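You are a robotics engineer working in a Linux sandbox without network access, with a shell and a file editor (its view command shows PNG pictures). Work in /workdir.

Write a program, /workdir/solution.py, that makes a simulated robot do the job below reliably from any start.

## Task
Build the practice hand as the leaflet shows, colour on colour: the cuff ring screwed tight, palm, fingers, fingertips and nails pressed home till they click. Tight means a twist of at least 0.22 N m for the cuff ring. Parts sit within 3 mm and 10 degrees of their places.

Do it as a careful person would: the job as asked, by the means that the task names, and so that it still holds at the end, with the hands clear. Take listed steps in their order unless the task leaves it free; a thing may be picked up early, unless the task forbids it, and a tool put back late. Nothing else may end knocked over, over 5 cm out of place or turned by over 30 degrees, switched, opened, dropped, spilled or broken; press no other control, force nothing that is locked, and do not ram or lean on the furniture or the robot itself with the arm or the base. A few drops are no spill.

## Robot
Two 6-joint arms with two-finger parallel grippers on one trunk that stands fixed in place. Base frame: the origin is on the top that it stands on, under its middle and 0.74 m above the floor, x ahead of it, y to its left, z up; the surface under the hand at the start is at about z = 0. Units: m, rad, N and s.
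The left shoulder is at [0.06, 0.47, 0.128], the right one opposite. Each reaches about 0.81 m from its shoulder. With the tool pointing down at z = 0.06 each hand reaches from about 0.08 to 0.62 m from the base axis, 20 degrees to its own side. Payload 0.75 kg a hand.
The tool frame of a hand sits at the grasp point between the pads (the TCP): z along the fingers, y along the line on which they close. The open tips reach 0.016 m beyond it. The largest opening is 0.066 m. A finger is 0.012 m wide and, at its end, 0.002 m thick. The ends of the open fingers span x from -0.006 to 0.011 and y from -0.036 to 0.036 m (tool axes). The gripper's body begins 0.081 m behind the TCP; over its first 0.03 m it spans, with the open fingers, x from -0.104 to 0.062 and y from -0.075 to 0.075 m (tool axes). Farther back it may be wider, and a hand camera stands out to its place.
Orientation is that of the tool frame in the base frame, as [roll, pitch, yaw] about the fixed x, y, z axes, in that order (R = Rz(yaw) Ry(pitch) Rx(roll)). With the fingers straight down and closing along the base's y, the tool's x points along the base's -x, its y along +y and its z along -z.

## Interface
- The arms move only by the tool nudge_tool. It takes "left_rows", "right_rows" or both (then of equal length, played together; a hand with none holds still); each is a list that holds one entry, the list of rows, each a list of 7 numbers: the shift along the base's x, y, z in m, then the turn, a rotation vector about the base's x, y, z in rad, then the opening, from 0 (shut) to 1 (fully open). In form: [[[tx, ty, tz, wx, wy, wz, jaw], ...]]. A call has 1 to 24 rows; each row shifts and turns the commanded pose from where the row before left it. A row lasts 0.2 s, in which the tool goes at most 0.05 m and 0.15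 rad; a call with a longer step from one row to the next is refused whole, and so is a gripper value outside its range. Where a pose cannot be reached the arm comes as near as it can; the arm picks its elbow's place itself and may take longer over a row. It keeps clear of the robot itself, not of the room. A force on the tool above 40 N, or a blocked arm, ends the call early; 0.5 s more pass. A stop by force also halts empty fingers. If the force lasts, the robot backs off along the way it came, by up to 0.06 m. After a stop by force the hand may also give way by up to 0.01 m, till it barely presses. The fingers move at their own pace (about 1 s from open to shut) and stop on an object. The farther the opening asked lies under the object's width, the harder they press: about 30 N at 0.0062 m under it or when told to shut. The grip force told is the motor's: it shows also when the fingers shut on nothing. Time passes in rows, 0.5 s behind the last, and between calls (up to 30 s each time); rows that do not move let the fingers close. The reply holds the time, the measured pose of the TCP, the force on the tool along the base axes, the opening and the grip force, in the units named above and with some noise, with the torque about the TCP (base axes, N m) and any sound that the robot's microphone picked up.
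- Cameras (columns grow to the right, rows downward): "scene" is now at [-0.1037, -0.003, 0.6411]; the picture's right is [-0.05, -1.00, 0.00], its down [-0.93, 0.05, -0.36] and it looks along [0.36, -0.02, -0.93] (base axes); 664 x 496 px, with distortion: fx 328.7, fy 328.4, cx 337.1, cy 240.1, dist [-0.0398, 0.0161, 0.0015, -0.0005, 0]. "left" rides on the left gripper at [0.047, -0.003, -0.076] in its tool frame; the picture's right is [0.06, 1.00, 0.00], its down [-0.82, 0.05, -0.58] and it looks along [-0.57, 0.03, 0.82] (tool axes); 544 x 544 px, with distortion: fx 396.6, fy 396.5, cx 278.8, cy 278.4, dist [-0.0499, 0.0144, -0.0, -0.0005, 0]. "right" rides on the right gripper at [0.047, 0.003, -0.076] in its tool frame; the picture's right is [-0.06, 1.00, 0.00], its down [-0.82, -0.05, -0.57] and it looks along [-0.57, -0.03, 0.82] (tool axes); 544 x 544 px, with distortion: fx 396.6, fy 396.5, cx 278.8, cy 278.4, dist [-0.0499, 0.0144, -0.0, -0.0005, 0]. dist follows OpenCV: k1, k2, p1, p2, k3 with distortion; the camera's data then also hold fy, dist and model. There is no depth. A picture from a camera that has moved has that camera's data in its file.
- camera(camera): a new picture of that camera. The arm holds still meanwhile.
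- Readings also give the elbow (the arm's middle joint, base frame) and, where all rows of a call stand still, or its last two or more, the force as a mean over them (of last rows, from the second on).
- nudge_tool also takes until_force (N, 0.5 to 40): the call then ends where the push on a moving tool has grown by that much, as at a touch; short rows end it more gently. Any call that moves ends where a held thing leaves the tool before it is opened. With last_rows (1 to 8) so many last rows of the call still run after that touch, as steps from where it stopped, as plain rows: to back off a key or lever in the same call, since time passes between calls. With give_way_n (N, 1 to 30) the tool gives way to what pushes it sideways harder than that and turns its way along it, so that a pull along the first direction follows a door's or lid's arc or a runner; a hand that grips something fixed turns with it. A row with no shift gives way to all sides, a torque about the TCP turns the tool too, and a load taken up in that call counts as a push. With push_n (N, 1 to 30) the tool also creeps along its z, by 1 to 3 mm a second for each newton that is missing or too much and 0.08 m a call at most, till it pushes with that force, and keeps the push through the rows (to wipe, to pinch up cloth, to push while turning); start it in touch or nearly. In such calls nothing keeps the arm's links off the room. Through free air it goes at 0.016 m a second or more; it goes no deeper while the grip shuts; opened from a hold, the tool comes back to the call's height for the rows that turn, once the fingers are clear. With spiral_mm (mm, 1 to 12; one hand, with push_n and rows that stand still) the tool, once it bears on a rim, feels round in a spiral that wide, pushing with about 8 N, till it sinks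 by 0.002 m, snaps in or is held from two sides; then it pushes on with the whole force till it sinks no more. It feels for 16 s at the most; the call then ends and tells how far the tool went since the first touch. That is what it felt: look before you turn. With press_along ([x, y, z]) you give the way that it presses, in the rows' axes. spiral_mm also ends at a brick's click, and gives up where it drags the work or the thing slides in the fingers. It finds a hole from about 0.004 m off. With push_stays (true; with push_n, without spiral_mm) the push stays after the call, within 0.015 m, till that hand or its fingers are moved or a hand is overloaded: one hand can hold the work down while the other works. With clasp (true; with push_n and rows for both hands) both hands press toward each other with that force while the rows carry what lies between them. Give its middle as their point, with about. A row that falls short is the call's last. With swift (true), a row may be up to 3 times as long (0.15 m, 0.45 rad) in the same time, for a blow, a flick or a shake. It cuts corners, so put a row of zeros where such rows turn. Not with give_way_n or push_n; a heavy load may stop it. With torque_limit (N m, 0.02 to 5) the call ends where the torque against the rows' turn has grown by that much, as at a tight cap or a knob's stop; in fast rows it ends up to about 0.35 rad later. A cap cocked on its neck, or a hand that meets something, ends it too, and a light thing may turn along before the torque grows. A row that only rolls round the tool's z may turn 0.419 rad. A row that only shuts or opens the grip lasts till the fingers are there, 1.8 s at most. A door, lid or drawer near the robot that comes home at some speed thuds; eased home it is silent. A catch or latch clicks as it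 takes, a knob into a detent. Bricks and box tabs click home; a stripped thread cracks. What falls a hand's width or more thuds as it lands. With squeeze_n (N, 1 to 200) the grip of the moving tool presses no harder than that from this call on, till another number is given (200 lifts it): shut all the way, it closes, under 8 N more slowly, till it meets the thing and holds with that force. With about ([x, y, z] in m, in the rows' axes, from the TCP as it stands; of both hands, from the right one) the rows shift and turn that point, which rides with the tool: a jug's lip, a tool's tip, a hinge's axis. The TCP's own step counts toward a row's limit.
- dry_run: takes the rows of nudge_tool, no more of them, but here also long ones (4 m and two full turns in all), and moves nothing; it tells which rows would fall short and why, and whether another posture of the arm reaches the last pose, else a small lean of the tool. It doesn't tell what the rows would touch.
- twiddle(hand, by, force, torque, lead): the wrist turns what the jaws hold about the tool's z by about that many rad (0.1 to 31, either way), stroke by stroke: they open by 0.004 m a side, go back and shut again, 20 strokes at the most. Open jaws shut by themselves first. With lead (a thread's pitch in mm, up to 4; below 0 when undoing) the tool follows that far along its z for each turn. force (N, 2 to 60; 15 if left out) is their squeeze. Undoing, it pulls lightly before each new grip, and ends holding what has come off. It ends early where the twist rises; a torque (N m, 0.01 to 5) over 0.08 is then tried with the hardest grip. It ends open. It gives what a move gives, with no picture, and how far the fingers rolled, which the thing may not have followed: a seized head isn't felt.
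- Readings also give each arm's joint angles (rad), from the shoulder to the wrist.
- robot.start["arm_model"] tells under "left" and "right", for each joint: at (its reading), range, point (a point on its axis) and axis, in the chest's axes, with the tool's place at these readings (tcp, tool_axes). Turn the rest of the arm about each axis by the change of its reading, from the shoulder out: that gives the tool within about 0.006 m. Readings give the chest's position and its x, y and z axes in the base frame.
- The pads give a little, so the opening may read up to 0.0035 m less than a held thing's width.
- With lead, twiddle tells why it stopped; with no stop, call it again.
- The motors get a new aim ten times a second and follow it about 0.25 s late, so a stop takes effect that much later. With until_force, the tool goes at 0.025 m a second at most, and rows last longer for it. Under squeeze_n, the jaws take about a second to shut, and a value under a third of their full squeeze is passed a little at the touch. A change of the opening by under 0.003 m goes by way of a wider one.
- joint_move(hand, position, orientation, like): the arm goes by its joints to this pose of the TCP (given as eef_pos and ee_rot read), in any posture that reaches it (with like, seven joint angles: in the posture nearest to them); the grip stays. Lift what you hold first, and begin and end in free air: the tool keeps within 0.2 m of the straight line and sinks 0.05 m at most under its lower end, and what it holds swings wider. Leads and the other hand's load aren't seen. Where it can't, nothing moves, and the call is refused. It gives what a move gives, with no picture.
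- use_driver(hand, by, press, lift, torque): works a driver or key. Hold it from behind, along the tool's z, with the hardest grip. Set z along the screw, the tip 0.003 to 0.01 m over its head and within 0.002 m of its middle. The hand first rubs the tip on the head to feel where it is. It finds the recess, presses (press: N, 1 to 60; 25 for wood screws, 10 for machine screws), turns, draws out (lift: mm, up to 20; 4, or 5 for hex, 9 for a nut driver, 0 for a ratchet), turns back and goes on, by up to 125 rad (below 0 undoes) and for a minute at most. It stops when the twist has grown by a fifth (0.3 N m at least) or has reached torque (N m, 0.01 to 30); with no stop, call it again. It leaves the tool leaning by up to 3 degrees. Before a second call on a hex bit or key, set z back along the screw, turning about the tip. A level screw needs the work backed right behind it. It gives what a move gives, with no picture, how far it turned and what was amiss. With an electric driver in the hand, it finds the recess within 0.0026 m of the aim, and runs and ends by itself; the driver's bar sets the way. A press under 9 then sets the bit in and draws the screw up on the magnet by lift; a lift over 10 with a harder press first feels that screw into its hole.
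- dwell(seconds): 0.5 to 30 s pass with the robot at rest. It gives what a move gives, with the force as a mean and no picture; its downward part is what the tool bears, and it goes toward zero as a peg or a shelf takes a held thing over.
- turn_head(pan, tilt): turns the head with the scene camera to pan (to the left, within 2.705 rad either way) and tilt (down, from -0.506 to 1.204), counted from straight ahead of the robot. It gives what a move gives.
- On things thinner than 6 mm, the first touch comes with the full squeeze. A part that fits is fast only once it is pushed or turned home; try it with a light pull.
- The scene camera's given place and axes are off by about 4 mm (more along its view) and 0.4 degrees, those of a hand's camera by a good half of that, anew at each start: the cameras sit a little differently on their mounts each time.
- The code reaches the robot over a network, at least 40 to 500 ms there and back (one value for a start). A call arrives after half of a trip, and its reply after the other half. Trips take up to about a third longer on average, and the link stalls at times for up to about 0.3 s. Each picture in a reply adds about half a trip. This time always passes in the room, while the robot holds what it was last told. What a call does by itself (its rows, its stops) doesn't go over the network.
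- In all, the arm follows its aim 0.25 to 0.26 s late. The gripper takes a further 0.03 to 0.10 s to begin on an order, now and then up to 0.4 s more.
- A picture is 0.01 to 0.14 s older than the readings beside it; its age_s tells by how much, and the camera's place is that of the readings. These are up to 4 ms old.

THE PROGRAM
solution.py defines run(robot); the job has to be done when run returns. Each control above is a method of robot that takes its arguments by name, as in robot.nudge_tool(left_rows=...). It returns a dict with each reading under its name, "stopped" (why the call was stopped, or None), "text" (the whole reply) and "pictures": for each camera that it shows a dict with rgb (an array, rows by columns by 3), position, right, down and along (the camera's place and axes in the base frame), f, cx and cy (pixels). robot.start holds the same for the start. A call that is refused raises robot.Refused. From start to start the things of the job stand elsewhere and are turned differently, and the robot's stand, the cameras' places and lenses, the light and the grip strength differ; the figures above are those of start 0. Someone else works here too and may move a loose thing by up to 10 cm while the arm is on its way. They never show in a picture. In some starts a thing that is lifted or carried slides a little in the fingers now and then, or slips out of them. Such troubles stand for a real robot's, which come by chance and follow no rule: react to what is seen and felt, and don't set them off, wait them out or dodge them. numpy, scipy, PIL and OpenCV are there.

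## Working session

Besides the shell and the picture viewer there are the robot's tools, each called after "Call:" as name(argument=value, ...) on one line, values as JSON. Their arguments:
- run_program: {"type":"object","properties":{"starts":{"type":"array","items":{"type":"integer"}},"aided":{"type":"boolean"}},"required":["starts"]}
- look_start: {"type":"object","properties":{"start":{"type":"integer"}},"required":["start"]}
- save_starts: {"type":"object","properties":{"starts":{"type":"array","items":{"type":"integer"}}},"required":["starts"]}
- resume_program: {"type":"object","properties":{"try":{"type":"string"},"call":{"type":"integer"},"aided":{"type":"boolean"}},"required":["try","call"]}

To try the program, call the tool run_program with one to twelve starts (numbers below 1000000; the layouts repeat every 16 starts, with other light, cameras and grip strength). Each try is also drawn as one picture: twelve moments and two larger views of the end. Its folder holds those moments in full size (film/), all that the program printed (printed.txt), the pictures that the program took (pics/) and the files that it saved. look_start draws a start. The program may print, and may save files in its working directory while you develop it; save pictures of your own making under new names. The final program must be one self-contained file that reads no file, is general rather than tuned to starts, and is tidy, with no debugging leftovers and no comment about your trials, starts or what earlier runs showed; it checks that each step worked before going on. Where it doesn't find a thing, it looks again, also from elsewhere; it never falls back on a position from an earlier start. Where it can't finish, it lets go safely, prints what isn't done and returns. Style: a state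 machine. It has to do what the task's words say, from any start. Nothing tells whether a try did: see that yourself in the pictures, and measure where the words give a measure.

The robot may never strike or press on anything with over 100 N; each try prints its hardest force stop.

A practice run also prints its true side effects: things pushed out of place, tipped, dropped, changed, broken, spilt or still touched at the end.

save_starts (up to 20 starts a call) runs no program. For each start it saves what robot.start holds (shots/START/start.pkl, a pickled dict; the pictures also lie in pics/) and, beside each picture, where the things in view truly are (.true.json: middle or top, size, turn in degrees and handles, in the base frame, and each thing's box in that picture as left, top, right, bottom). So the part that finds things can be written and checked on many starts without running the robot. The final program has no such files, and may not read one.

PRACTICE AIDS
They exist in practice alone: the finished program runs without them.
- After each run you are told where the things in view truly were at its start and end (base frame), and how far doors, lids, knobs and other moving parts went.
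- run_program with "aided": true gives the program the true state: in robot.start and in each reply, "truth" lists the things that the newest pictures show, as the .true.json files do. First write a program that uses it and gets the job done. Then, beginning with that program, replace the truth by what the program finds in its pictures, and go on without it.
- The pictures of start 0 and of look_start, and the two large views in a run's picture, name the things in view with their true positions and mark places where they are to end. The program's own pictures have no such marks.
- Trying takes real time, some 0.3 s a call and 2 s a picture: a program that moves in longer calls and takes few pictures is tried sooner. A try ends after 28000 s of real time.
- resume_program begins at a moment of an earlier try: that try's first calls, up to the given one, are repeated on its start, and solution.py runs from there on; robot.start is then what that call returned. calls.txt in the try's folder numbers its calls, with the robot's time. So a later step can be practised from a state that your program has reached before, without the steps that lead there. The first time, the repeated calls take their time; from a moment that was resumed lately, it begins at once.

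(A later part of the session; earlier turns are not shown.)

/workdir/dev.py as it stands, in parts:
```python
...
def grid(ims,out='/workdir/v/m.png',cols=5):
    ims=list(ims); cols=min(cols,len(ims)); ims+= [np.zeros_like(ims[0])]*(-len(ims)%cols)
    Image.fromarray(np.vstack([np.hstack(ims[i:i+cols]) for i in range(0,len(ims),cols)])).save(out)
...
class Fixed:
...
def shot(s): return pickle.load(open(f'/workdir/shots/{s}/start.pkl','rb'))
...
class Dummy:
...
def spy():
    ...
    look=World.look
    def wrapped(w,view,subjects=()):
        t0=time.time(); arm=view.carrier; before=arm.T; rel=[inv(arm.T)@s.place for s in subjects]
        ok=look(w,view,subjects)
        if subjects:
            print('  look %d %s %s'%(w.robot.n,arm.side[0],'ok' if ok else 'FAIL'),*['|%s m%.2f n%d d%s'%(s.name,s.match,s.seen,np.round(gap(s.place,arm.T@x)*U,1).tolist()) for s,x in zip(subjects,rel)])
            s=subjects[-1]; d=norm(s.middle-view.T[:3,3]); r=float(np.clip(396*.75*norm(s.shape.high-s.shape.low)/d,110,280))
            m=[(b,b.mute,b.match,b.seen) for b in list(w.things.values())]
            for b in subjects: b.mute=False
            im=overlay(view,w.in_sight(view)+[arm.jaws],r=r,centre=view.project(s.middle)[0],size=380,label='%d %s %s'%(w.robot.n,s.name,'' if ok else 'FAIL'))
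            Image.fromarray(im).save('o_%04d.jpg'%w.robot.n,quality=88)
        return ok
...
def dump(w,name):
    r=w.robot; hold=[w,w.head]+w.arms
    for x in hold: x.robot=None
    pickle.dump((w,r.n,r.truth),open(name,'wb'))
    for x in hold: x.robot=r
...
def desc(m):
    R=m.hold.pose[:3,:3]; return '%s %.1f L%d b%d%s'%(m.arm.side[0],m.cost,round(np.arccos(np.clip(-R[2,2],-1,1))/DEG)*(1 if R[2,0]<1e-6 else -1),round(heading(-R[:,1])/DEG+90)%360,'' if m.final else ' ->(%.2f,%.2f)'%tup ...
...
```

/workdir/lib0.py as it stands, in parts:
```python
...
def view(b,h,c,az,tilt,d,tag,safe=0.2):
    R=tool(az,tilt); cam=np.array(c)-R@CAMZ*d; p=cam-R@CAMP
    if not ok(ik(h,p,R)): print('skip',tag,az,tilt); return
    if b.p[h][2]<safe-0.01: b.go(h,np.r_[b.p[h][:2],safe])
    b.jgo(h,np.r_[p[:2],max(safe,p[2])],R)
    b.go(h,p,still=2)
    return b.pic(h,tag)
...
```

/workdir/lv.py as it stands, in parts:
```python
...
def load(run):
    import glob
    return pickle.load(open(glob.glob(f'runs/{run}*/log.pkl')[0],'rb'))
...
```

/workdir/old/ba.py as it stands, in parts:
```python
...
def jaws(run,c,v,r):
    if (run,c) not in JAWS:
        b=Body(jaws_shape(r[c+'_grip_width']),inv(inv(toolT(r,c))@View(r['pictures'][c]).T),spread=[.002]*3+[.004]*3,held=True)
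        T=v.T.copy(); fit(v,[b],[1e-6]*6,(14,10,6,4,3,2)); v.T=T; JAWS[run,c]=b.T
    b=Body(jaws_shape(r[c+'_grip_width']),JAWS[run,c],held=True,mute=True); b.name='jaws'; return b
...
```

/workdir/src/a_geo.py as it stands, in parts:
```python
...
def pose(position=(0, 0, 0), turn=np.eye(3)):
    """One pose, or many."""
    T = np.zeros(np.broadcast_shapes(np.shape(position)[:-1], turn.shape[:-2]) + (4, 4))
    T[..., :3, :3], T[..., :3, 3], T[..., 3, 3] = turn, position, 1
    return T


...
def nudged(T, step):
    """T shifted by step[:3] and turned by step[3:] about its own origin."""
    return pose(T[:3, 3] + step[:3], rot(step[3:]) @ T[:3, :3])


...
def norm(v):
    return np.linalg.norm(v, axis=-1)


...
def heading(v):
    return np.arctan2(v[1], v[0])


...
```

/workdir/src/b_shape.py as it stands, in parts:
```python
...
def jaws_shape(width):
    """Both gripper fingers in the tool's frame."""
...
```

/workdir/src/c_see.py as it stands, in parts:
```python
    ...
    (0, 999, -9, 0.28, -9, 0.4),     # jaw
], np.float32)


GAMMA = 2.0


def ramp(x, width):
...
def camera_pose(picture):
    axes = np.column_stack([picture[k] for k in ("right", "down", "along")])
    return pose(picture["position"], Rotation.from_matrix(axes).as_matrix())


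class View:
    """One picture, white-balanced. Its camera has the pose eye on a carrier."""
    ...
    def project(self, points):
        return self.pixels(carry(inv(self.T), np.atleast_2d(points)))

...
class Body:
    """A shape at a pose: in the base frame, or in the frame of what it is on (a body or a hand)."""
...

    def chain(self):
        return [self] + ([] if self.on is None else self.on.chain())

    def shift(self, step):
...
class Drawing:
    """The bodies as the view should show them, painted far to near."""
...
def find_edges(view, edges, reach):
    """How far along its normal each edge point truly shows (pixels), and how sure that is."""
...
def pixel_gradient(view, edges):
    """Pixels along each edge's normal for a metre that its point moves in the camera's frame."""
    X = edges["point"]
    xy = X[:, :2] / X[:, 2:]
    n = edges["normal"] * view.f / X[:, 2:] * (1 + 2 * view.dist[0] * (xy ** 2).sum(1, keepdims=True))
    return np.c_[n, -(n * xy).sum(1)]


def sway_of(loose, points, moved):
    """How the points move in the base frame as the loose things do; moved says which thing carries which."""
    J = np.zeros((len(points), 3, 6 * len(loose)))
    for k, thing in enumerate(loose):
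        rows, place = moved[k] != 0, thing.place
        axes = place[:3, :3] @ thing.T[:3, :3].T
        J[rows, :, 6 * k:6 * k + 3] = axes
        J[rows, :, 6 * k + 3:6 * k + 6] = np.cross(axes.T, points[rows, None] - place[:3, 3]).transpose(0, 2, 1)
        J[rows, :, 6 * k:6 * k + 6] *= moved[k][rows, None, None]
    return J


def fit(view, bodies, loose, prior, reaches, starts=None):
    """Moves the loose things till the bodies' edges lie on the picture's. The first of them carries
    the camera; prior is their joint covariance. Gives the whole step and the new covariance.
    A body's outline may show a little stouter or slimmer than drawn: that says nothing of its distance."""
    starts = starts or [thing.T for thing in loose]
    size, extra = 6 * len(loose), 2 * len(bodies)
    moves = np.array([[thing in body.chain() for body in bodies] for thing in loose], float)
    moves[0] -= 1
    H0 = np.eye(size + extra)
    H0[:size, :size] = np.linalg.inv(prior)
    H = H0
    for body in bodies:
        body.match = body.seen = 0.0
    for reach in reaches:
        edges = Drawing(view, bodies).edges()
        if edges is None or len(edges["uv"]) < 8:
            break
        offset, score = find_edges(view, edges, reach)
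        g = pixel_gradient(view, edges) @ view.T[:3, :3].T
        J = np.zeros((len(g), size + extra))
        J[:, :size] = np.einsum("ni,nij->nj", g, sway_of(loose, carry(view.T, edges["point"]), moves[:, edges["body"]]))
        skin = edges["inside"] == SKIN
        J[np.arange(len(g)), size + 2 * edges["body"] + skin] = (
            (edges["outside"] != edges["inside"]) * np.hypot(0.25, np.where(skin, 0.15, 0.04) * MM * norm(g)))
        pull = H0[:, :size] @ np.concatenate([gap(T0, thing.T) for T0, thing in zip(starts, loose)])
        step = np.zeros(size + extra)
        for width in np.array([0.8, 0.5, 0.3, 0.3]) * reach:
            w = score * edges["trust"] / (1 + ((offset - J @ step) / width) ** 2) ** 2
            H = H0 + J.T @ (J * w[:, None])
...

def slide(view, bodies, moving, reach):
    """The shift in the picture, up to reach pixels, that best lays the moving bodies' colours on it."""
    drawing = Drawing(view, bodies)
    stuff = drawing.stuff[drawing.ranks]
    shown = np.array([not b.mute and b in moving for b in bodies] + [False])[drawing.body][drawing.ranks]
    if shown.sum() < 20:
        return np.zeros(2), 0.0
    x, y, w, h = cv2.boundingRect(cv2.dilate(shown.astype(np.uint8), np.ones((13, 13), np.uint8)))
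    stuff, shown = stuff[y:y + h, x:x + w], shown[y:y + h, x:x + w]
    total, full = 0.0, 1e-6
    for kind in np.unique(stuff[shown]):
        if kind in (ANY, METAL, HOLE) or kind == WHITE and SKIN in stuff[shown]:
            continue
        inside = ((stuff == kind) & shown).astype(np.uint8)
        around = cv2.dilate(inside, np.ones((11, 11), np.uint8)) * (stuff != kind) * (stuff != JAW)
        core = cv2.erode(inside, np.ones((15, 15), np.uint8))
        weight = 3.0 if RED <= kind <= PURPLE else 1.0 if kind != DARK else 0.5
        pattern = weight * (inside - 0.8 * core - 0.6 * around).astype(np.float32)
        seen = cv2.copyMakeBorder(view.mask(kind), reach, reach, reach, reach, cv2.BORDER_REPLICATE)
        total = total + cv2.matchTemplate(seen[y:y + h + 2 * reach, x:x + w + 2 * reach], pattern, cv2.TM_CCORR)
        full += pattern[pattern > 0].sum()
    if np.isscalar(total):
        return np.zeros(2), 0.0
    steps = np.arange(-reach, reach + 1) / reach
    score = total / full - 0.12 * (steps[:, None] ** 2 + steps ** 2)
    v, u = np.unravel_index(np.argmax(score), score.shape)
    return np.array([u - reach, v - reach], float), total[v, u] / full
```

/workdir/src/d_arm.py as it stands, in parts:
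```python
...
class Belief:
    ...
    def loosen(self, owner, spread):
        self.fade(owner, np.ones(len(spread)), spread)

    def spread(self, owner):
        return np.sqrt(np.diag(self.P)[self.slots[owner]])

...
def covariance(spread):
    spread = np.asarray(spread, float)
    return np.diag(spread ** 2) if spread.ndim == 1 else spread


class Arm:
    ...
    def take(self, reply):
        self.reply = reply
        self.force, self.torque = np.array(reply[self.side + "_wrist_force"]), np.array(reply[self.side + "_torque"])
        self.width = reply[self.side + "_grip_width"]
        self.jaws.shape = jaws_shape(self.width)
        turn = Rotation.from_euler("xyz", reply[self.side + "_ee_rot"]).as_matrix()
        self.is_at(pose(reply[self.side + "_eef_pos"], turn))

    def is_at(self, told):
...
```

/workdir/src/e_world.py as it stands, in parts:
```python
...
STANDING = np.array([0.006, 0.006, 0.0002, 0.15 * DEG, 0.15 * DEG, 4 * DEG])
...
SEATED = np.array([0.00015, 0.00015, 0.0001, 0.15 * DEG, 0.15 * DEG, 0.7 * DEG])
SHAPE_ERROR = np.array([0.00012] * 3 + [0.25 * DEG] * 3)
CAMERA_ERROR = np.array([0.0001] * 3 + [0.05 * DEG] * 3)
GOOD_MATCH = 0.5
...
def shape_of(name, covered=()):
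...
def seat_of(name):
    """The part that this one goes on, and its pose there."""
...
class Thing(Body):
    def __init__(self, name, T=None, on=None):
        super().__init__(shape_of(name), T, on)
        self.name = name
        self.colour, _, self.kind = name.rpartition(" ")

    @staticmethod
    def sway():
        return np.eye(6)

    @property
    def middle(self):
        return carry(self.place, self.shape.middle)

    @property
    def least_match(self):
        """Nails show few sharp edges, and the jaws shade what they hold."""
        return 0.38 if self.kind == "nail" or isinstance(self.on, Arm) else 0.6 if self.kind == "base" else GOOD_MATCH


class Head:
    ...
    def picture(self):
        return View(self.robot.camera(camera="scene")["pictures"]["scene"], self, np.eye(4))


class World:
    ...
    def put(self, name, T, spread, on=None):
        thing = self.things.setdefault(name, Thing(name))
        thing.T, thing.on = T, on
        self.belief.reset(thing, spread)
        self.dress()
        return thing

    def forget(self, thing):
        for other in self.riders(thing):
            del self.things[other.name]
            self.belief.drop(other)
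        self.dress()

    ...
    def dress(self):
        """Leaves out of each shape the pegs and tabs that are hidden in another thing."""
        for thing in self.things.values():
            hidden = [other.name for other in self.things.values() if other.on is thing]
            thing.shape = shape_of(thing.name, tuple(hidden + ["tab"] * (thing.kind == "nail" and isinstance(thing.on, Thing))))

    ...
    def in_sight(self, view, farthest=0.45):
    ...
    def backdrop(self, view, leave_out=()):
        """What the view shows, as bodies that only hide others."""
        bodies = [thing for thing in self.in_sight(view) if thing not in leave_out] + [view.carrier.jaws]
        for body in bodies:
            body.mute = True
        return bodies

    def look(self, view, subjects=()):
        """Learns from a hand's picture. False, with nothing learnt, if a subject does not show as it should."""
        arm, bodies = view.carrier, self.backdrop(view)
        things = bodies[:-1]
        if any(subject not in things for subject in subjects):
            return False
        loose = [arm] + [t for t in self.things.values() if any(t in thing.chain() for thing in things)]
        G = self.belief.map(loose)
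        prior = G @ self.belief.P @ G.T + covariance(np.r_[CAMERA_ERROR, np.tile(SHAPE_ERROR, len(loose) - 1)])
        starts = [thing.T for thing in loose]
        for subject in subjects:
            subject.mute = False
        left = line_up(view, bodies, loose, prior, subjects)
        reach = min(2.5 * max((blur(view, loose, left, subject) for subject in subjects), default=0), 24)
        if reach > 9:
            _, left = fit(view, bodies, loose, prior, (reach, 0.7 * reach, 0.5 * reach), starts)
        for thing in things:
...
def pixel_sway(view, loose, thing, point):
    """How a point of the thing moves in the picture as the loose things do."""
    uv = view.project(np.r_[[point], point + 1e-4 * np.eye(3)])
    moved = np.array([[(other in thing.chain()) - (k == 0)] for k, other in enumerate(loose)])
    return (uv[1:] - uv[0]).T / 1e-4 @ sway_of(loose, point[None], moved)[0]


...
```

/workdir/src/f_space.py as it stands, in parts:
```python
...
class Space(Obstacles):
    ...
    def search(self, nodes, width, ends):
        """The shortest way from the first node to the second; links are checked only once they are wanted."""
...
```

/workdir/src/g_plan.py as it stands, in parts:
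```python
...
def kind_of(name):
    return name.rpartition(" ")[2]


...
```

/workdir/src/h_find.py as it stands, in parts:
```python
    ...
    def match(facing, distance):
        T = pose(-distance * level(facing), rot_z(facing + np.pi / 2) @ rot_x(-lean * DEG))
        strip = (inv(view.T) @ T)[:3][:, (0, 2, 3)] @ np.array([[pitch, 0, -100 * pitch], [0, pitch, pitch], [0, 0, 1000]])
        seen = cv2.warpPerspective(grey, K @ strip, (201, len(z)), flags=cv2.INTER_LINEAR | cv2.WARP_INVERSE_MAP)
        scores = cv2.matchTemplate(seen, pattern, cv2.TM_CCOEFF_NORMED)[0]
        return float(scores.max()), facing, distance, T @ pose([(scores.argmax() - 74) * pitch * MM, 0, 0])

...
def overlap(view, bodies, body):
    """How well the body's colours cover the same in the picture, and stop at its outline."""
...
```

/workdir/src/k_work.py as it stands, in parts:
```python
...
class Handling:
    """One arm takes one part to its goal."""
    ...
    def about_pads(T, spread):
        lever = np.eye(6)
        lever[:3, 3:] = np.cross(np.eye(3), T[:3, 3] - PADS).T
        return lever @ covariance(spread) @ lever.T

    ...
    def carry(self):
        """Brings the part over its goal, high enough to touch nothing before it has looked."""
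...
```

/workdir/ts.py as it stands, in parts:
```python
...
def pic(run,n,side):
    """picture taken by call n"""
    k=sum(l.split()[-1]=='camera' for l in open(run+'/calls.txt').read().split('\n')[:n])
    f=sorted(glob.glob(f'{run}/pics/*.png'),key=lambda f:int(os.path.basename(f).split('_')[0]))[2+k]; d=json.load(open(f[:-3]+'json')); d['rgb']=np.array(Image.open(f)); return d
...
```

```bash
cd /workdir; cp -r src old/src_0300; cat > th.py <<'E'
"""in-hand pictures of finished runs"""
from dev import *
from ts import pic
def held_looks(run):
    cps=sorted(glob.glob(run+'/cp_*.pkl')); job=pickle.load(open(cps[0],'rb'))[0]; arms={a.side[0]:a for a in job.world.arms}
    out=[]; hold=None; state=''; seen=set(); width=.02
    L=open(run+'/log.txt').read().split('\n')
    for i,l in enumerate(L):
        m=re.match(r'#(\d+) (\w+) ?(.*)',l)
        if m: state=m[2]
        m=re.match(r'#(\d+) APPROACH the (.*?) ([lr]) [\d.]+ (L\S+ b\d+)',l)
        if m:
            H=holds_of(m[2]); name=m[2]; first=int(m[1]); gripped=False
            hold=next((H[k] for k in range(len(H.poses)) if desc(Move(0,arms[m[3]],H[k],None,None,True)).split(' ',2)[2]==m[4]),None); d=m[4]
        if state=='GRASP' and l.startswith('    settle'): gripped=True
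        if state in('LET_GO','CHOOSE','SURVEY'): gripped=False
        m=re.match(r'  look (\d+) (\w) (ok|FAIL) \|(.*?) m([\d.]+)',l)
        if m and hold and gripped and m[4]==name and m[1] not in seen:
            w=next((re.search(r'w([\d.]+)$',x) for x in L[i:i+12] if x.startswith('    lift')),None)
            if w: width=float(w[1])/1e3
            seen.add(m[1]); out.append(dict(run=run,n=int(m[1]),arm=arms[m[2]],name=name,hold=hold,desc=d,first=first,state=state,match=float(m[5]),width=width))
    return out
def view_of(x):
    c=Fixed(); v=View(pic(x['run'],x['n'],''),c,x['arm'].eye); j=Body(jaws_shape(x['width']),np.eye(4),c); j.mute=True
    return v,j
if __name__=='__main__':
    X=[x for r in sorted(glob.glob('runs/031*')) for x in held_looks(r)]
    print(len(X),Counter(kind_of(x['name']) for x in X)); pickle.dump(X,open('v/held.pkl','wb'))
    x=X[10]; v,j=view_of(x); b=Body(shape_of(x['name']),inv(x['hold'].pose)); t=time.time()
    fit(v,[j,b],[v.carrier,b],covariance([1e-6]*6+[.003]*3+[.1]*3),(12,8,5,3,2,2)); print(time.time()-t,b.match,x['match'])
E
python3 th.py
```

```text
270 Counter({'finger': 110, 'tip': 65, 'nail': 42, 'ring': 19, 'palm': 18, 'wrist': 16})
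0.04465126991271973 0.8331585133961542 0.83
```

```bash
cd /workdir; cat > t.py <<'E'
from th import *
X=pickle.load(open('v/held.pkl','rb'))
SH=np.array([.003,.0006,.003,5*DEG,7*DEG,7*DEG])
def search(v,j,name,T0):
    res=[]
    turns=[np.zeros(3)]+[s*a*DEG*np.eye(3)[k] for k,a in ((0,9),(1,10),(1,20)) for s in(1,-1)]+[s*a*DEG*T0[:3,2] for a in (14,28) for s in (1,-1)]
    for w in turns:
        T=pose(PADS)@pose(turn=rot(w))@pose(-PADS)@T0; b=Body(shape_of(name),T)
        P=np.zeros((12,12)); P[:6,:6]=1e-12*np.eye(6); P[6:,6:]=Handling.about_pads(T,SH)
        sh,sc=slide(v,[j,b],[b],30)
        if sc>.35:
            J=pixel_sway(v,[v.carrier,b],b,carry(b.T,b.shape.middle)); g=P@J.T@np.linalg.inv(J@P@J.T+4*np.eye(2)); b.T=nudged(T,(g@sh)[6:])
        _,post=fit(v,[j,b],[v.carrier,b],P,(14,9,6,4,3,2,2),[v.carrier.T,T])
        res.append((b.match,b.seen,overlap(v,[j,b],b),b.T,post))
    return res
out=[]
for x in X[int(sys.argv[1])::2]:
    if kind_of(x['name']) in('ring',): continue
    v,j=view_of(x); out.append((x,search(v,j,x['name'],inv(x['hold'].pose))))
pickle.dump(out,open(f'v/h{sys.argv[1]}.pkl','wb'))
E
cat > t2.py <<'E'
from th import *
O=sorted([o for k in (0,1) for o in pickle.load(open(f'v/h{k}.pkl','rb'))],key=lambda o:(o[0]['run'],o[0]['n'])); last=None
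for x,res in O:
    if not re.search(sys.argv[1],x['name']): continue
    if (x['run'],x['first'])!=last: last=(x['run'],x['first']); print('\n'+x['run'][9:],x['name'],x['desc'],end=' '); k=0
    k+=1
    if k>4: continue
    b=max(res,key=lambda r:r[0]+.3*r[2]); T0=inv(x['hold'].pose); g=gap(b[3],T0)*U; e=(carry(b[3],[0,0,0]))*1e3-T0[:3,3]*1e3
    print('|%d %.2f>%.2f %s'%(x['n'],x['match'],b[0],','.join('%.0f'%a for a in g[3:])),'(%s)'%','.join('%.1f'%a for a in e),end=' ')
E
(python3 t.py 0 & python3 t.py 1; wait); python3 t2.py 'finger|tip' | cut -c1-200
```

```text
start0 purple finger L12 b0 |305 0.78>0.80 0,0,0 (1.1,-0.1,-1.9) |307 0.77>0.76 0,0,-0 (1.0,-0.1,-1.7) 
start0 purple finger L55 b250 |329 0.35>0.79 -2,2,12 (-0.6,5.9,-1.1) |332 0.76>0.79 -5,3,11 (-0.2,6.1,-1.4) |334 0.79>0.79 -3,4,12 (-0.3,6.1,-1.4) |343 0.78>0.81 -2,2,13 (-0.5,6.2,-1.1) 
start0 blue finger L12 b170 |378 0.82>0.83 -0,-0,-1 (0.7,0.0,-0.7) |380 0.72>0.73 -0,0,-1 (0.7,0.2,-0.7) |382 0.75>0.74 -0,0,-1 (0.7,0.1,-0.7) 
start0 green finger L12 b170 |407 0.77>0.79 1,-0,-0 (0.0,-0.2,-0.8) |410 0.66>0.76 0,0,0 (0.8,-0.1,2.2) |413 0.69>0.62 -0,0,0 (0.9,0.0,2.1) 
start0 yellow finger L24 b340 |440 0.84>0.82 2,0,1 (0.8,-0.3,-1.3) |442 0.82>0.83 2,0,1 (0.8,-0.3,-1.3) |446 0.75>0.77 2,1,1 (0.9,-0.3,-1.2) 
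start0 red finger L12 b40 |472 0.30>0.63 -9,-0,1 (-1.1,1.6,1.0) |475 0.70>0.72 -10,-1,3 (-1.3,1.8,1.6) |479 0.72>0.69 -10,-1,4 (-1.3,1.9,1.6) |490 0.71>0.68 -10,-1,4 (-1.3,1.9,1.6) 
start3 purple finger L60 b180 |313 0.58>0.63 5,1,3 (-0.6,-0.2,-0.9) |315 0.70>0.81 -1,1,-1 (-0.7,-0.1,-0.8) |317 0.75>0.81 -1,1,-1 (-0.7,-0.0,-0.8) 
start3 red finger L12 b180 |341 0.80>0.81 0,-0,0 (-0.2,-0.0,-0.3) |344 0.75>0.75 0,-0,1 (-0.2,-0.0,-0.1) |346 0.81>0.55 0,-1,1 (-0.5,0.0,0.0) 
start3 green finger L66 b280 |374 0.87>0.87 2,0,-3 (1.0,-2.3,-0.2) |377 0.87>0.88 2,1,-3 (1.2,-2.2,-0.5) |382 0.81>0.83 1,1,-2 (1.3,-1.8,-0.5) 
start3 blue finger L12 b180 |404 0.82>0.82 -0,-0,0 (-0.6,-0.0,-1.2) |407 0.74>0.77 -0,-0,-0 (-0.4,-0.0,-1.3) |409 0.74>0.74 0,-0,1 (-0.5,-0.1,-1.2) 
start3 yellow finger L12 b160 |432 0.70>0.72 -1,-0,2 (-0.5,-0.0,0.9) |435 0.76>0.75 -1,-0,1 (-0.3,0.1,0.7) |437 0.73>0.73 -1,-0,3 (-0.4,0.1,0.8) 
start3 green finger L12 b180 |461 0.63>0.64 -0,-0,0 (-0.2,0.0,0.2) |463 0.80>0.82 -0,-0,0 (-0.2,0.0,0.2) |466 0.79>0.64 -0,0,-0 (-0.2,0.1,0.3) 
start3 purple tip L0 b0 |529 0.82>0.83 -0,-1,-1 (-1.1,0.1,-0.8) |531 0.75>0.76 -0,-1,-0 (-1.3,0.1,-0.7) |533 0.74>0.76 -0,-1,-0 (-1.4,0.1,-0.4) 
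start3 red tip L12 b180 |558 0.81>0.81 0,-0,1 (0.1,-0.1,-1.2) |561 0.79>0.80 0,-1,1 (0.1,-0.2,-1.4) 
start3 blue tip L12 b170 |583 0.73>0.77 1,-0,3 (0.4,-0.1,-0.7) |586 0.73>0.76 1,-0,3 (0.5,-0.1,-0.8) |588 0.72>0.75 1,4,0 (0.0,0.0,2.1) 
start3 yellow tip L24 b180 |613 0.70>0.71 0,2,0 (-0.1,0.1,0.4) |615 0.77>0.78 0,-0,1 (-0.2,0.1,-0.0) |617 0.78>0.80 -0,-0,0 (-0.1,0.1,-0.2) 
start3 green tip L12 b180 |643 0.80>0.82 -1,-0,0 (0.2,0.3,-0.9) |645 0.79>0.80 -1,-1,-1 (0.2,0.2,-1.2) |647 0.79>0.81 -1,0,0 (0.1,0.2,-0.6) 
start3 red tip L55 b30 |672 0.80>0.85 -38,-1,-26 (-1.1,0.1,0.0) |674 0.70>0.77 -38,-2,-27 (-1.3,0.2,0.2) |676 0.73>0.79 -37,0,-26 (-0.8,0.0,-0.4) 
start5 purple finger L24 b230 |303 0.37>0.66 -8,0,-3 (-0.5,1.1,-1.0) |306 0.44>0.76 -8,0,-2 (-0.4,1.1,-1.1) |308 0.47>0.72 -9,0,-3 (-0.4,1.1,-1.0) |318 0.44>0.77 -9,1,-3 (-0.2,1.2,-1.3) 
start5 red finger L12 b180 |435 0.71>0.73 0,-0,-1 (0.6,-0.1,-0.6) |438 0.71>0.73 0,0,-1 (0.5,-0.1,-0.3) |440 0.70>0.56 -0,-0,-1 (0.3,-0.1,-0.2) 
start5 blue finger L60 b90 |467 0.80>0.81 4,1,-0 (-1.1,-1.9,-0.5) |470 0.64>0.65 2,1,-2 (-1.0,-2.2,-0.5) 
start5 blue finger L12 b0 |492 0.75>0.76 -0,0,-1 (0.3,0.0,-0.6) |494 0.61>0.63 -0,0,-1 (0.4,0.1,-0.6) |496 0.57>0.57 -0,0,-0 (0.4,0.0,-0.5) |503 0.59>0.60 -0,0,-1 (0.4,-0.0,-0.6) 
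start5 yellow finger L24 b330 |527 0.70>0.71 2,-0,-0 (1.3,-0.5,1.1) |529 0.75>0.77 1,-0,-2 (1.5,-0.5,1.1) |531 0.75>0.77 2,-0,-1 (1.6,-0.5,1.0) 
start5 purple finger L24 b170 |559 0.77>0.78 1,-0,-2 (-0.2,-0.3,-0.3) |562 0.78>0.78 1,0,-1 (-0.2,-0.2,-0.3) |567 0.76>0.80 1,0,-0 (-0.3,-0.3,-0.2) |576 0.76>0.81 2,2,-1 (-0.0,-0.4,-0.3) 
start5 green finger L-15 b100 |598 0.69>0.69 -1,0,-0 (0.2,0.0,0.1) |600 0.54>0.67 -2,1,-0 (-0.7,0.3,4.6) 
start5 green finger L12 b180 |620 0.80>0.81 -0,-0,-1 (0.0,0.0,-0.8) |622 0.79>0.79 -0,-0,0 (0.1,0.1,-0.9) |625 0.76>0.65 -0,-0,0 (0.2,0.0,-0.9) |633 0.73>0.64 -0,-0,0 (0.1,-0.0,-0.9) 
start5 purple tip L24 b130 |655 0.74>0.74 0,0,0 (0.8,-0.3,-0.3) |658 0.74>0.74 0,0,-0 (0.8,-0.2,-0.3) 
start5 purple tip L12 b0 |680 0.78>0.79 -0,0,-1 (-1.1,-0.1,0.3) |682 0.79>0.79 -0,1,-0 (-1.2,-0.2,0.8) |684 0.74>0.76 -0,1,-0 (-1.1,-0.1,0.5) 
start5 blue tip L35 b350 |709 0.76>0.78 0,-0,-1 (-2.3,-0.2,-2.3) |711 0.70>0.73 -0,0,-1 (-2.0,-0.1,-2.2) |713 0.71>0.72 -0,2,-1 (-1.9,-0.1,-2.1) 
start5 green tip L12 b0 |740 0.74>0.75 -0,1,-1 (0.1,0.0,1.3) |742 0.75>0.76 -0,3,-1 (-0.1,0.1,2.1) 
start5 yellow tip L12 b180 |763 0.80>0.82 0,0,0 (-0.7,-0.1,-1.3) |765 0.77>0.78 0,1,0 (-0.8,-0.0,-1.0) |767 0.79>0.79 1,3,1 (-1.0,0.0,0.4) 
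start5 green tip L12 b180 |793 0.82>0.82 0,1,-0 (1.1,-0.0,0.6) |795 0.61>0.80 2,1,9 (1.0,0.0,1.1) |797 0.62>0.81 2,1,9 (1.0,0.0,1.2) 
start5 red tip L55 b70 |826 0.75>0.75 5,0,3 (0.4,-0.3,-0.5) |828 0.83>0.75 0,0,-0 (0.2,-0.3,-0.5) |830 0.79>0.75 21,0,14 (0.2,-0.3,-0.5) |838 0.79>0.74 -0,0,-0 (0.3,-0.2,-0.6) 
start5 red tip L24 b340 |949 0.77>0.79 -0,4,-3 (0.4,-0.2,1.5) |952 0.76>0.68 0,0,-0 (0.2,-0.2,0.9) |954 0.74>0.68 -0,3,-2 (0.5,-0.2,1.2) 
start9 yellow finger L60 b180 |305 0.82>0.82 1,0,0 (-0.6,-0.3,0.3) |307 0.79>0.82 2,0,1 (-0.1,-0.1,0.1) |310 0.75>0.89 -15,-0,-6 (-0.2,0.3,0.7) 
start9 yellow finger L12 b180 |331 0.76>0.77 -1,0,-4 (-0.2,0.0,-0.6) |333 0.74>0.75 -1,0,-3 (-0.0,-0.0,-0.9) |335 0.73>0.76 -1,0,-3 (-0.1,0.0,-0.7) 
start9 purple finger L24 b230 |357 0.31>0.70 -11,1,-1 (-0.1,1.4,-0.4) |359 0.37>0.62 -11,1,-1 (-0.0,1.4,-0.6) |363 0.64>0.80 -10,1,-0 (-0.2,1.5,-0.3) 
start9 purple finger L12 b170 |386 0.67>0.67 2,0,-2 (-0.7,-0.3,-0.1) |389 0.75>0.80 2,1,-1 (-0.2,-0.4,1.5) |391 0.74>0.76 2,1,-1 (-0.2,-0.4,1.5) 
start9 green finger L12 b30 |413 0.74>0.75 -0,0,-0 (0.0,-0.0,-0.3) |415 0.55>0.55 0,-0,1 (0.0,0.0,-0.3) 
start9 blue finger L12 b350 |437 0.63>0.62 -0,0,1 (-0.6,0.0,-0.1) |440 0.66>0.67 -1,0,-1 (-0.6,0.1,-0.2) |442 0.69>0.69 -1,-0,-0 (-0.6,0.1,-0.2) 
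start9 green finger L12 b350 |464 0.57>0.58 -0,-0,-2 (0.6,-0.0,-0.6) |466 0.63>0.64 0,0,0 (0.6,-0.1,-0.2) |469 0.67>0.66 -0,-0,-1 (0.4,0.0,-0.2) 
start9 red finger L12 b350 |493 0.75>0.78 0,0,-1 (0.3,0.1,-0.6) |496 0.36>0.67 2,0,0 (1.3,-0.2,4.1) |499 0.60>0.60 2,0,0 (1.3,-0.0,4.0) 
start9 purple tip L24 b90 |520 0.69>0.72 0,1,-0 (-0.7,-0.1,0.3) |523 0.77>0.79 -0,1,-1 (-0.7,-0.0,0.4) |525 0.76>0.79 2,-1,4 (-0.7,-0.0,0.8) 
start9 blue tip L50 b10 |565 0.40>0.68 -1,3,-2 (-0.4,0.1,-9.7) |567 0.52>0.75 -2,-1,-1 (-0.0,0.0,-10.0) |569 0.57>0.74 -3,-1,-3 (-0.0,-0.1,-9.9) 
start9 green tip L12 b0 |592 0.72>0.74 0,-1,1 (0.3,-0.1,-0.7) |594 0.64>0.65 0,0,1 (0.2,-0.1,0.1) |596 0.65>0.66 0,0,0 (0.1,-0.0,0.1) 
start9 yellow tip L24 b0 |619 0.72>0.74 0,1,0 (0.4,-0.2,-0.4) |621 0.60>0.61 0,4,1 (0.6,-0.2,0.4) |625 0.62>0.58 -15,3,-30 (0.5,0.0,0.5) 
start9 red tip L24 b40 |646 0.78>0.78 -0,-1,0 (-0.1,0.1,-0.5) |648 0.74>0.75 -1,-1,-0 (-0.1,0.2,-0.6) |650 0.70>0.72 -1,-1,-0 (-0.2,0.2,-0.4) 
```

```bash
cd /workdir; python3 - <<'E'
import re
p='src/c_see.py'; s=open(p).read()
a=s.index('def sway_of'); b=s.index('def slide(')
s=s[:a]+'''def sway_of(loose, points, moved):
    """How frames at the points shift and turn as the loose things do; moved says which thing carries which."""
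    J = np.zeros((len(points), 6, 6 * len(loose)))
    for k, thing in enumerate(loose):
        place, part = thing.place, J[..., 6 * k:6 * k + 6]
        axes = place[:3, :3] @ thing.T[:3, :3].T
        part[:, :3, :3] = part[:, 3:, 3:] = axes
        part[:, :3, 3:] = np.cross(axes.T, points[:, None] - place[:3, 3]).transpose(0, 2, 1)
        part *= moved[k][:, None, None]
    return J


def fit(view, bodies, loose, prior, reaches, starts=None):
    """Moves the loose things till the bodies' edges lie on the picture's. The first of them carries
    the camera; prior is their joint covariance. Gives the whole step and the new covariance.
    Each body may show a little stouter or more askew than drawn: that says nothing of its pose."""
    starts = starts or [thing.T for thing in loose]
    shown, size = [k for k, body in enumerate(bodies) if not body.mute], 6 * len(loose)
    moves = np.array([[thing in bodies[k].chain() for k in shown] for thing in loose], float)
    moves[0] -= 1
    H = H0 = np.eye(size + 8 * len(shown))
    H0[:size, :size] = np.linalg.inv(prior)
    for body in bodies:
        body.match = body.seen = 0.0
    for reach in reaches:
        edges = Drawing(view, bodies).edges()
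        if edges is None or len(edges["uv"]) < 8:
            break
        offset, score = find_edges(view, edges, reach)
        g, owner = pixel_gradient(view, edges) @ view.T[:3, :3].T, np.searchsorted(shown, edges["body"])
        middles, skin = np.array([bodies[k].middle for k in shown]), edges["inside"] == SKIN
        stout = (edges["outside"] != edges["inside"]) * np.hypot(0.25, np.where(skin, 0.15, 0.04) * MM * norm(g))
        J = np.zeros((len(g), len(shown), 8))
        J[np.arange(len(g)), owner] = np.c_[g, np.cross(carry(view.T, edges["point"]) - middles[owner], g),
                                            stout * skin, stout * ~skin]
        J = J.reshape(len(g), -1)
        M = np.c_[np.pad(sway_of(loose, middles, moves), ((0, 0), (0, 2), (0, 0))).reshape(-1, size),
                  np.diag(np.tile(SHAPE_ERROR, len(shown)))]
        pull = H0[:, :size] @ np.concatenate([gap(T0, thing.T) for T0, thing in zip(starts, loose)])
        left = offset
        for width in np.array([0.8, 0.5, 0.3, 0.3]) * reach:
            w = score * edges["trust"] / (1 + (left / width) ** 2) ** 2
            H = H0 + M.T @ (J.T @ (J * w[:, None])) @ M
            step = np.linalg.solve(H, pull + M.T @ (J.T @ (w * offset)))
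            left = offset - J @ (M @ step)
        for k, thing in enumerate(loose):
            thing.T = nudged(thing.T, step[6 * k:6 * k + 6])
        good = np.minimum(score / 0.4, 1) * np.exp(-0.5 * (left / 0.8) ** 2)
        plain = edges["trust"] * np.where(edges["inside"] == edges["outside"], 0.25, 1)
        for k in shown:
            rows = edges["body"] == k
            bodies[k].seen = plain[rows].sum()
            bodies[k].match = (good * plain)[rows].sum() / (bodies[k].seen + 1e-6)
    return np.concatenate([gap(thing.T, T0) for T0, thing in zip(starts, loose)]), np.linalg.inv(H)[:size, :size]


'''+s[b:]
s=s.replace('''GAMMA = 2.0
''','''GAMMA = 2.0
SHAPE_ERROR = np.array([0.00012] * 3 + [0.3 * DEG] * 3 + [1, 1])
''').replace('''], np.float32)


GAMMA''','''], np.float32)
GAMMA''')
s=s.replace('''    def chain(self):
        return [self] + ([] if self.on is None else self.on.chain())
''','''    @property
    def middle(self):
        return carry(self.place, self.shape.middle)

    def chain(self):
        return [self] + ([] if self.on is None else self.on.chain())
''')
open(p,'w').write(s)
p='src/e_world.py'; s=open(p).read()
s=s.replace('''SHAPE_ERROR = np.array([0.00012] * 3 + [0.25 * DEG] * 3)
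''','')
s=s.replace('''    @property
    def middle(self):
        return carry(self.place, self.shape.middle)

''','')
s=s.replace('covariance(np.r_[CAMERA_ERROR, np.tile(SHAPE_ERROR, len(loose) - 1)])','covariance(np.r_[CAMERA_ERROR, np.full(len(G) - 6, 1e-5)])')
s=s.replace('sway_of(loose, point[None], moved)[0]','sway_of(loose, point[None], moved)[0, :3]')
s=s.replace('''    def look(self, view, subjects=()):
        """Learns from a hand's picture. False, with nothing learnt, if a subject does not show as it should."""
        arm, bodies = view.carrier, self.backdrop(view)
        things = bodies[:-1]
''','''    def look(self, view, subjects=(), alone=False):
        """Learns from a hand's picture, or alone from the subjects and what is joined to them.
        False, with nothing learnt, if a subject does not show as it should."""
        arm, bodies, roots = view.carrier, self.backdrop(view), [subject.chain()[-1] for subject in subjects]
        things = [thing for thing in bodies[:-1] if not alone or thing.chain()[-1] in roots]
''')
open(p,'w').write(s)
p='dev.py'; s=open(p).read()
s=s.replace('def wrapped(w,view,subjects=()):','def wrapped(w,view,subjects=(),**k):').replace('ok=look(w,view,subjects)','ok=look(w,view,subjects,**k)')
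open(p,'w').write(s)
E
cat > ta.py <<'E'
"""the finished assembly in old pictures: how the parts sit on each other"""
from th import *
def load(run,n):
    job=pickle.load(open(f'{run}/cp_{n:04d}.pkl','rb'))[0]; w=job.world; w.dress(); st=shot(int(run.split('start')[1])); 
    for a in w.arms:
        told=pose(st[a.side+'_eef_pos'],Rotation.from_euler('xyz',st[a.side+'_ee_rot']).as_matrix()); a.eye0=inv(told)@camera_pose(st['pictures'][a.side])
    return job,w
def view_at(w,run,n,side):
    a=w.arms['lr'.index(side)]; p=pic(run,n,''); a.is_at(camera_pose(p)@inv(a.eye0)); return View(p,a,a.eye)
def seated_log(run):
    seated={}; looks={}; n=0
    for l in open(run+'/log.txt'):
        m=re.match(r'  look (\d+) (\w) ',l)
        if m: n=int(m[1]); looks[n]=m[2]
        m=re.match(r'the (.*) is in place',l)
        if m: seated[m[1]]=n
    return seated,looks
if __name__=='__main__':
  for run in sys.argv[1:]:
    seated,looks=seated_log(run); last=int(sorted(glob.glob(run+'/cp_*'))[-1][-8:-4]); job,w=load(run,last)
    for t in list(w.things.values()):
        if t.name in w.things and t.chain()[-1].name!='base': w.forget(t)
    names=[n for n in PARTS if n in w.things and n!='ring']
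    for n in names[1:]: w.put(n,seat_of(n)[1],np.array([.0008]*3+[1.5*DEG]*2+[4*DEG]),w[seat_of(n)[0]])
    All=dict(w.things)
    for n in sorted(looks,reverse=True):
        if n<seated['palm'] or n>last: continue
        w.things={k:t for k,t in All.items() if seated.get(k,0)<=n}; w.dress()
        v=view_at(w,run,n,looks[n]); w.belief.loosen(w['base'],STANDING/6); v.carrier.jaws.shape=jaws_shape(.02)
        if norm(v.T[:3,3]-w['palm'].middle)>.3: continue
        subj=[t for t in w.in_sight(v) if seated.get(t.name,0)>=seated['palm'] and (np.abs(v.project(t.middle)[0]-272)<230).all()]
        if subj: w.look(v,[min(subj,key=lambda t:norm(t.middle-v.T[:3,3]))])
    w.things=All; print(run)
    for n in names[1:]: print('  %-14s'%n,gap(w[n].T,seat_of(n)[1])*U,w.belief.spread(w[n])*U)
E
(python3 ta.py runs/031_start9 runs/031_start0 > v/a.txt & python3 ta.py runs/031_start3 runs/031_start5 > v/b.txt; wait); cat v/a.txt v/b.txt | cut -c1-110
```

```text
runs/031_start9
  palm           [-0.81 -0.07  0.14 -0.08  0.07 -0.35] [0.2  0.23 0.19 0.18 0.17 0.86]
  red finger     [ 0.26 -0.11  0.48 -0.13 -0.26  0.03] [0.13 0.16 0.23 0.27 0.23 0.65]
  yellow finger  [-0.08  0.19  0.27  0.11  0.04  0.54] [0.12 0.12 0.13 0.17 0.16 0.4 ]
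  green finger   [-0.05  0.13  0.27  0.12  0.06  0.84] [0.14 0.13 0.13 0.18 0.19 0.47]
  blue finger    [-0.02  0.15  0.21  0.07  0.02  0.26] [0.13 0.14 0.15 0.19 0.18 0.53]
  purple finger  [-0.    0.12  0.26  0.21  0.01 -0.24] [0.12 0.16 0.18 0.25 0.2  0.65]
  red tip        [-0.03  0.16  0.13  0.22  0.55  0.38] [0.21 0.16 0.27 0.4  0.47 0.99]
  yellow tip     [-0.01 -0.03  0.13  0.23 -0.5   1.93] [0.19 0.13 0.16 0.21 0.32 0.57]
  green tip      [-0.01 -0.06 -0.   -0.08 -0.02  1.48] [0.19 0.13 0.19 0.21 0.32 0.56]
  blue tip       [ 0.3   0.03 -0.15 -0.   -0.38 -0.31] [0.19 0.11 0.19 0.21 0.3  0.6 ]
  purple tip     [-0.01  0.22 -0.15 -0.06  0.04 -3.1 ] [0.15 0.17 0.19 0.33 0.31 0.87]
  yellow nail    [ 0.2  -0.94 -0.25 -1.    0.04  0.47] [0.51 0.21 0.64 0.46 1.04 0.86]
  green nail     [0. 0. 0. 0. 0. 0.] [0.8 0.8 0.8 1.5 1.5 4. ]
  blue nail      [-0.21 -0.84  0.08  0.12 -1.05 -0.1 ] [0.3  0.14 0.45 0.31 0.68 0.63]
  purple nail    [0. 0. 0. 0. 0. 0.] [0.8 0.8 0.8 1.5 1.5 4. ]
runs/031_start0
  palm           [-0.45  0.49  1.01 -0.97  0.9  -5.37] [0.4  0.42 0.38 0.34 0.32 1.32]
  yellow finger  [ 3.16  2.21  2.91 -2.31  0.9   3.16] [0.53 0.65 0.52 0.7  0.61 1.79]
  green finger   [0. 0. 0. 0. 0. 0.] [0.8 0.8 0.8 1.5 1.5 4. ]
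  blue finger    [-0.13 -0.31  0.1   0.9  -1.02  4.9 ] [0.6  0.51 0.6  0.37 0.38 1.36]
  purple finger  [-1.5   0.78  0.3   0.42 -0.52  2.19] [0.45 0.62 0.54 0.41 0.35 1.17]
runs/031_start3
  palm           [-0.66  0.04  0.39 -0.05  0.17  0.7 ] [0.34 0.29 0.24 0.23 0.22 1.  ]
  red finger     [ 0.03 -0.34  0.33 -0.3   0.11 -0.07] [0.31 0.22 0.2  0.34 0.44 1.06]
  yellow finger  [ 0.04  0.02  0.25 -0.11  0.21 -0.49] [0.25 0.21 0.19 0.26 0.32 0.7 ]
  green finger   [-0.09  0.02  0.15 -0.11  0.21  0.19] [0.19 0.17 0.19 0.22 0.24 0.53]
  blue finger    [ 0.07  0.09  0.04  0.   -0.02 -0.01] [0.16 0.14 0.21 0.21 0.21 0.37]
  purple finger  [-0.15 -0.05 -0.01 -0.13  0.11  1.06] [0.16 0.18 0.25 0.24 0.22 0.48]
  red tip        [-0.15 -0.05  0.21  0.14 -0.08  0.01] [0.4  0.21 0.22 0.46 0.63 1.17]
  yellow tip     [-0.07 -0.01  0.13  0.41 -0.88  0.48] [0.33 0.19 0.28 0.31 0.51 0.88]
  green tip      [-0.09 -0.06  0.3   0.05 -0.1  -0.06] [0.75 0.63 0.45 1.08 1.33 3.97]
  blue tip       [-0.07  0.06 -0.68  0.07 -0.41 -0.22] [0.25 0.16 0.36 0.16 0.25 0.48]
  purple tip     [ 0.27 -0.44  0.52  0.27 -0.52 -0.77] [0.17 0.16 0.32 0.26 0.3  0.6 ]
runs/031_start5
  palm           [-0.59 -0.05  0.33 -0.02  0.31  0.6 ] [0.18 0.17 0.17 0.16 0.15 0.81]
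  red finger     [-0.22  0.21 -0.   -0.01 -0.    0.67] [0.46 0.23 0.25 0.29 0.37 0.98]
  yellow finger  [ 0.29 -0.18  0.19 -0.08 -0.49 -1.1 ] [0.21 0.2  0.19 0.19 0.23 0.73]
  green finger   [ 0.16 -0.15  0.31 -0.18 -0.2  -0.68] [0.23 0.19 0.24 0.17 0.23 0.5 ]
  blue finger    [ 0.12 -0.05  0.2  -0.09 -0.18  0.07] [0.17 0.16 0.18 0.14 0.16 0.4 ]
  purple finger  [-0.11  0.08  0.06  0.02  0.1  -0.63] [0.22 0.24 0.24 0.25 0.31 0.79]
  red tip        [0. 0. 0. 0. 0. 0.] [0.8 0.8 0.8 1.5 1.5 4. ]
  yellow tip     [ 0.16  0.12  0.25  0.32 -0.03  0.44] [0.25 0.17 0.22 0.26 0.45 0.86]
  green tip      [0. 0. 0. 0. 0. 0.] [0.8 0.8 0.8 1.5 1.5 4. ]
  blue tip       [-0.08 -0.05 -0.07  0.41  0.17  0.27] [0.23 0.15 0.29 0.21 0.33 0.55]
  purple tip     [ 0.11 -0.02 -0.32  0.42  0.97  0.47] [0.37 0.22 0.63 0.41 0.63 1.01]
```

```bash
cd /workdir; cat > t.py <<'E'
from ta import *
for run in sorted(glob.glob('runs/031*')):
    cps=sorted(glob.glob(run+'/cp_*')); job,w=load(run,int(cps[0][-8:-4]))
    print(run,[(t.colour,round(t.T[0,3]*1e3),round(t.T[1,3]*1e3,1),round(heading(t.T[:3,0])/DEG)) for t in w.things.values() if t.kind=='nail'])
run='runs/031_start3'; job,w=load(run,746); t=w['blue nail']; print(t.T[:3,3]*1e3,heading(t.T[:3,0])/DEG)
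ims=[]
for n in (703,707,709,732,746,749):
    p=pic(run,n,''); ims.append(np.array(Image.fromarray(p['rgb'][::-1,::-1,:3].copy()).crop((122,60,422,360)).resize((520,520),Image.LANCZOS)))
grid(ims,cols=3)
E
python3 t.py
```

```text
runs/031_start0 [('red', 0, np.float64(-35.0), 0), ('green', -48, np.float64(-35.0), 0), ('blue', -96, np.float64(-35.0), 0), ('purple', 48, np.float64(-35.0), 0), ('yellow', 96, np.float64(-35.0), 0)]
runs/031_start10 [('red', 0, np.float64(-35.3), 1), ('green', -48, np.float64(-35.2), 0), ('blue', -96, np.float64(-35.5), 0), ('purple', 48, np.float64(-35.0), 0), ('yellow', 96, np.float64(-35.1), 0)]
runs/031_start3 [('red', 0, np.float64(-35.0), 0), ('green', -48, np.float64(-35.0), 0), ('blue', -96, np.float64(-35.0), 0), ('purple', 48, np.float64(-34.9), 0), ('yellow', 96, np.float64(-35.1), 0)]
runs/031_start5 [('red', 0, np.float64(-35.1), -1), ('green', -48, np.float64(-35.0), 0), ('blue', -96, np.float64(-35.0), 0), ('purple', 48, np.float64(-35.3), 0), ('yellow', 96, np.float64(-35.5), 0)]
runs/031_start9 [('red', 0, np.float64(-35.0), 0), ('green', -48, np.float64(-35.0), 0), ('blue', -96, np.float64(-35.0), 0), ('purple', 48, np.float64(-35.0), 0), ('yellow', 96, np.float64(-35.0), 0)]
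[-96.43 -34.84  18.11] 179.49349693158453
```

View /workdir/v/m.png

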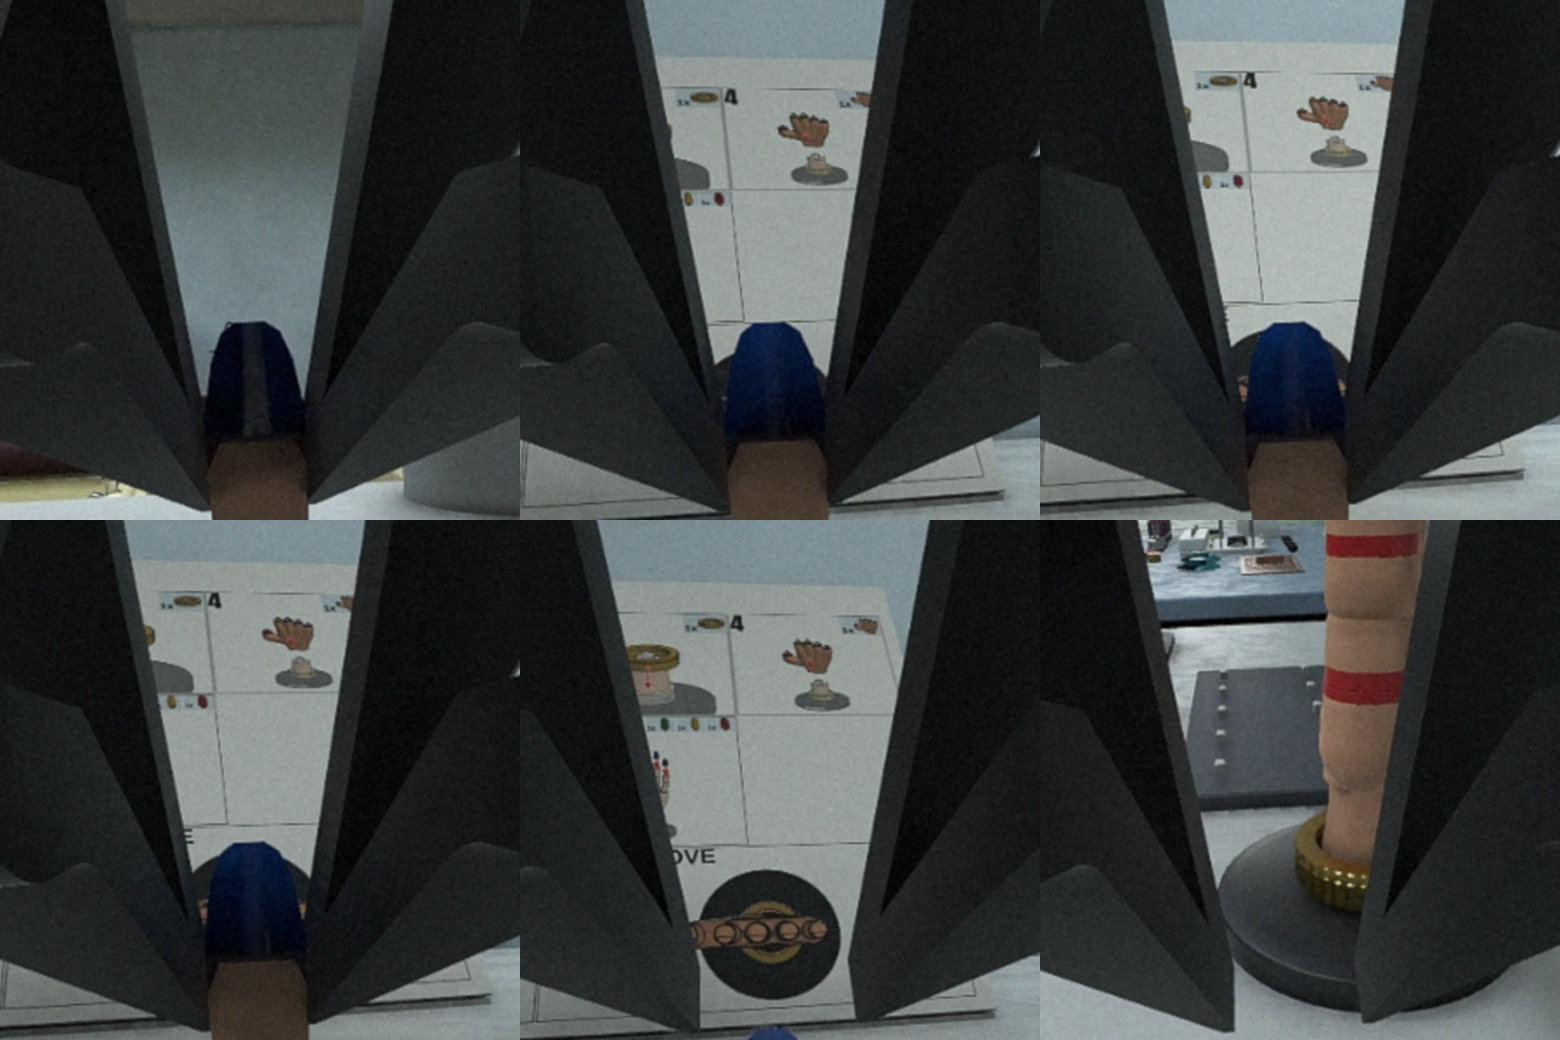

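```bash
cd /workdir; cat > t.py <<'E'
from ta import *
run='runs/031_start3'; job,w=load(run,746); ims=[]
for n in (703,709,732,746,751,762):
    p=pic(run,n,''); im=(np.clip((p['rgb'][::-1,::-1,:3]/255.)**.7,0,1)*255).astype(np.uint8)
    ims.append(np.array(Image.fromarray(im).crop((162,290,382,510) if n<750 else (162,230,382,450)).resize((440,440),Image.LANCZOS)))
grid(ims,cols=3)
E
python3 t.py
```

```text
(no output)
```

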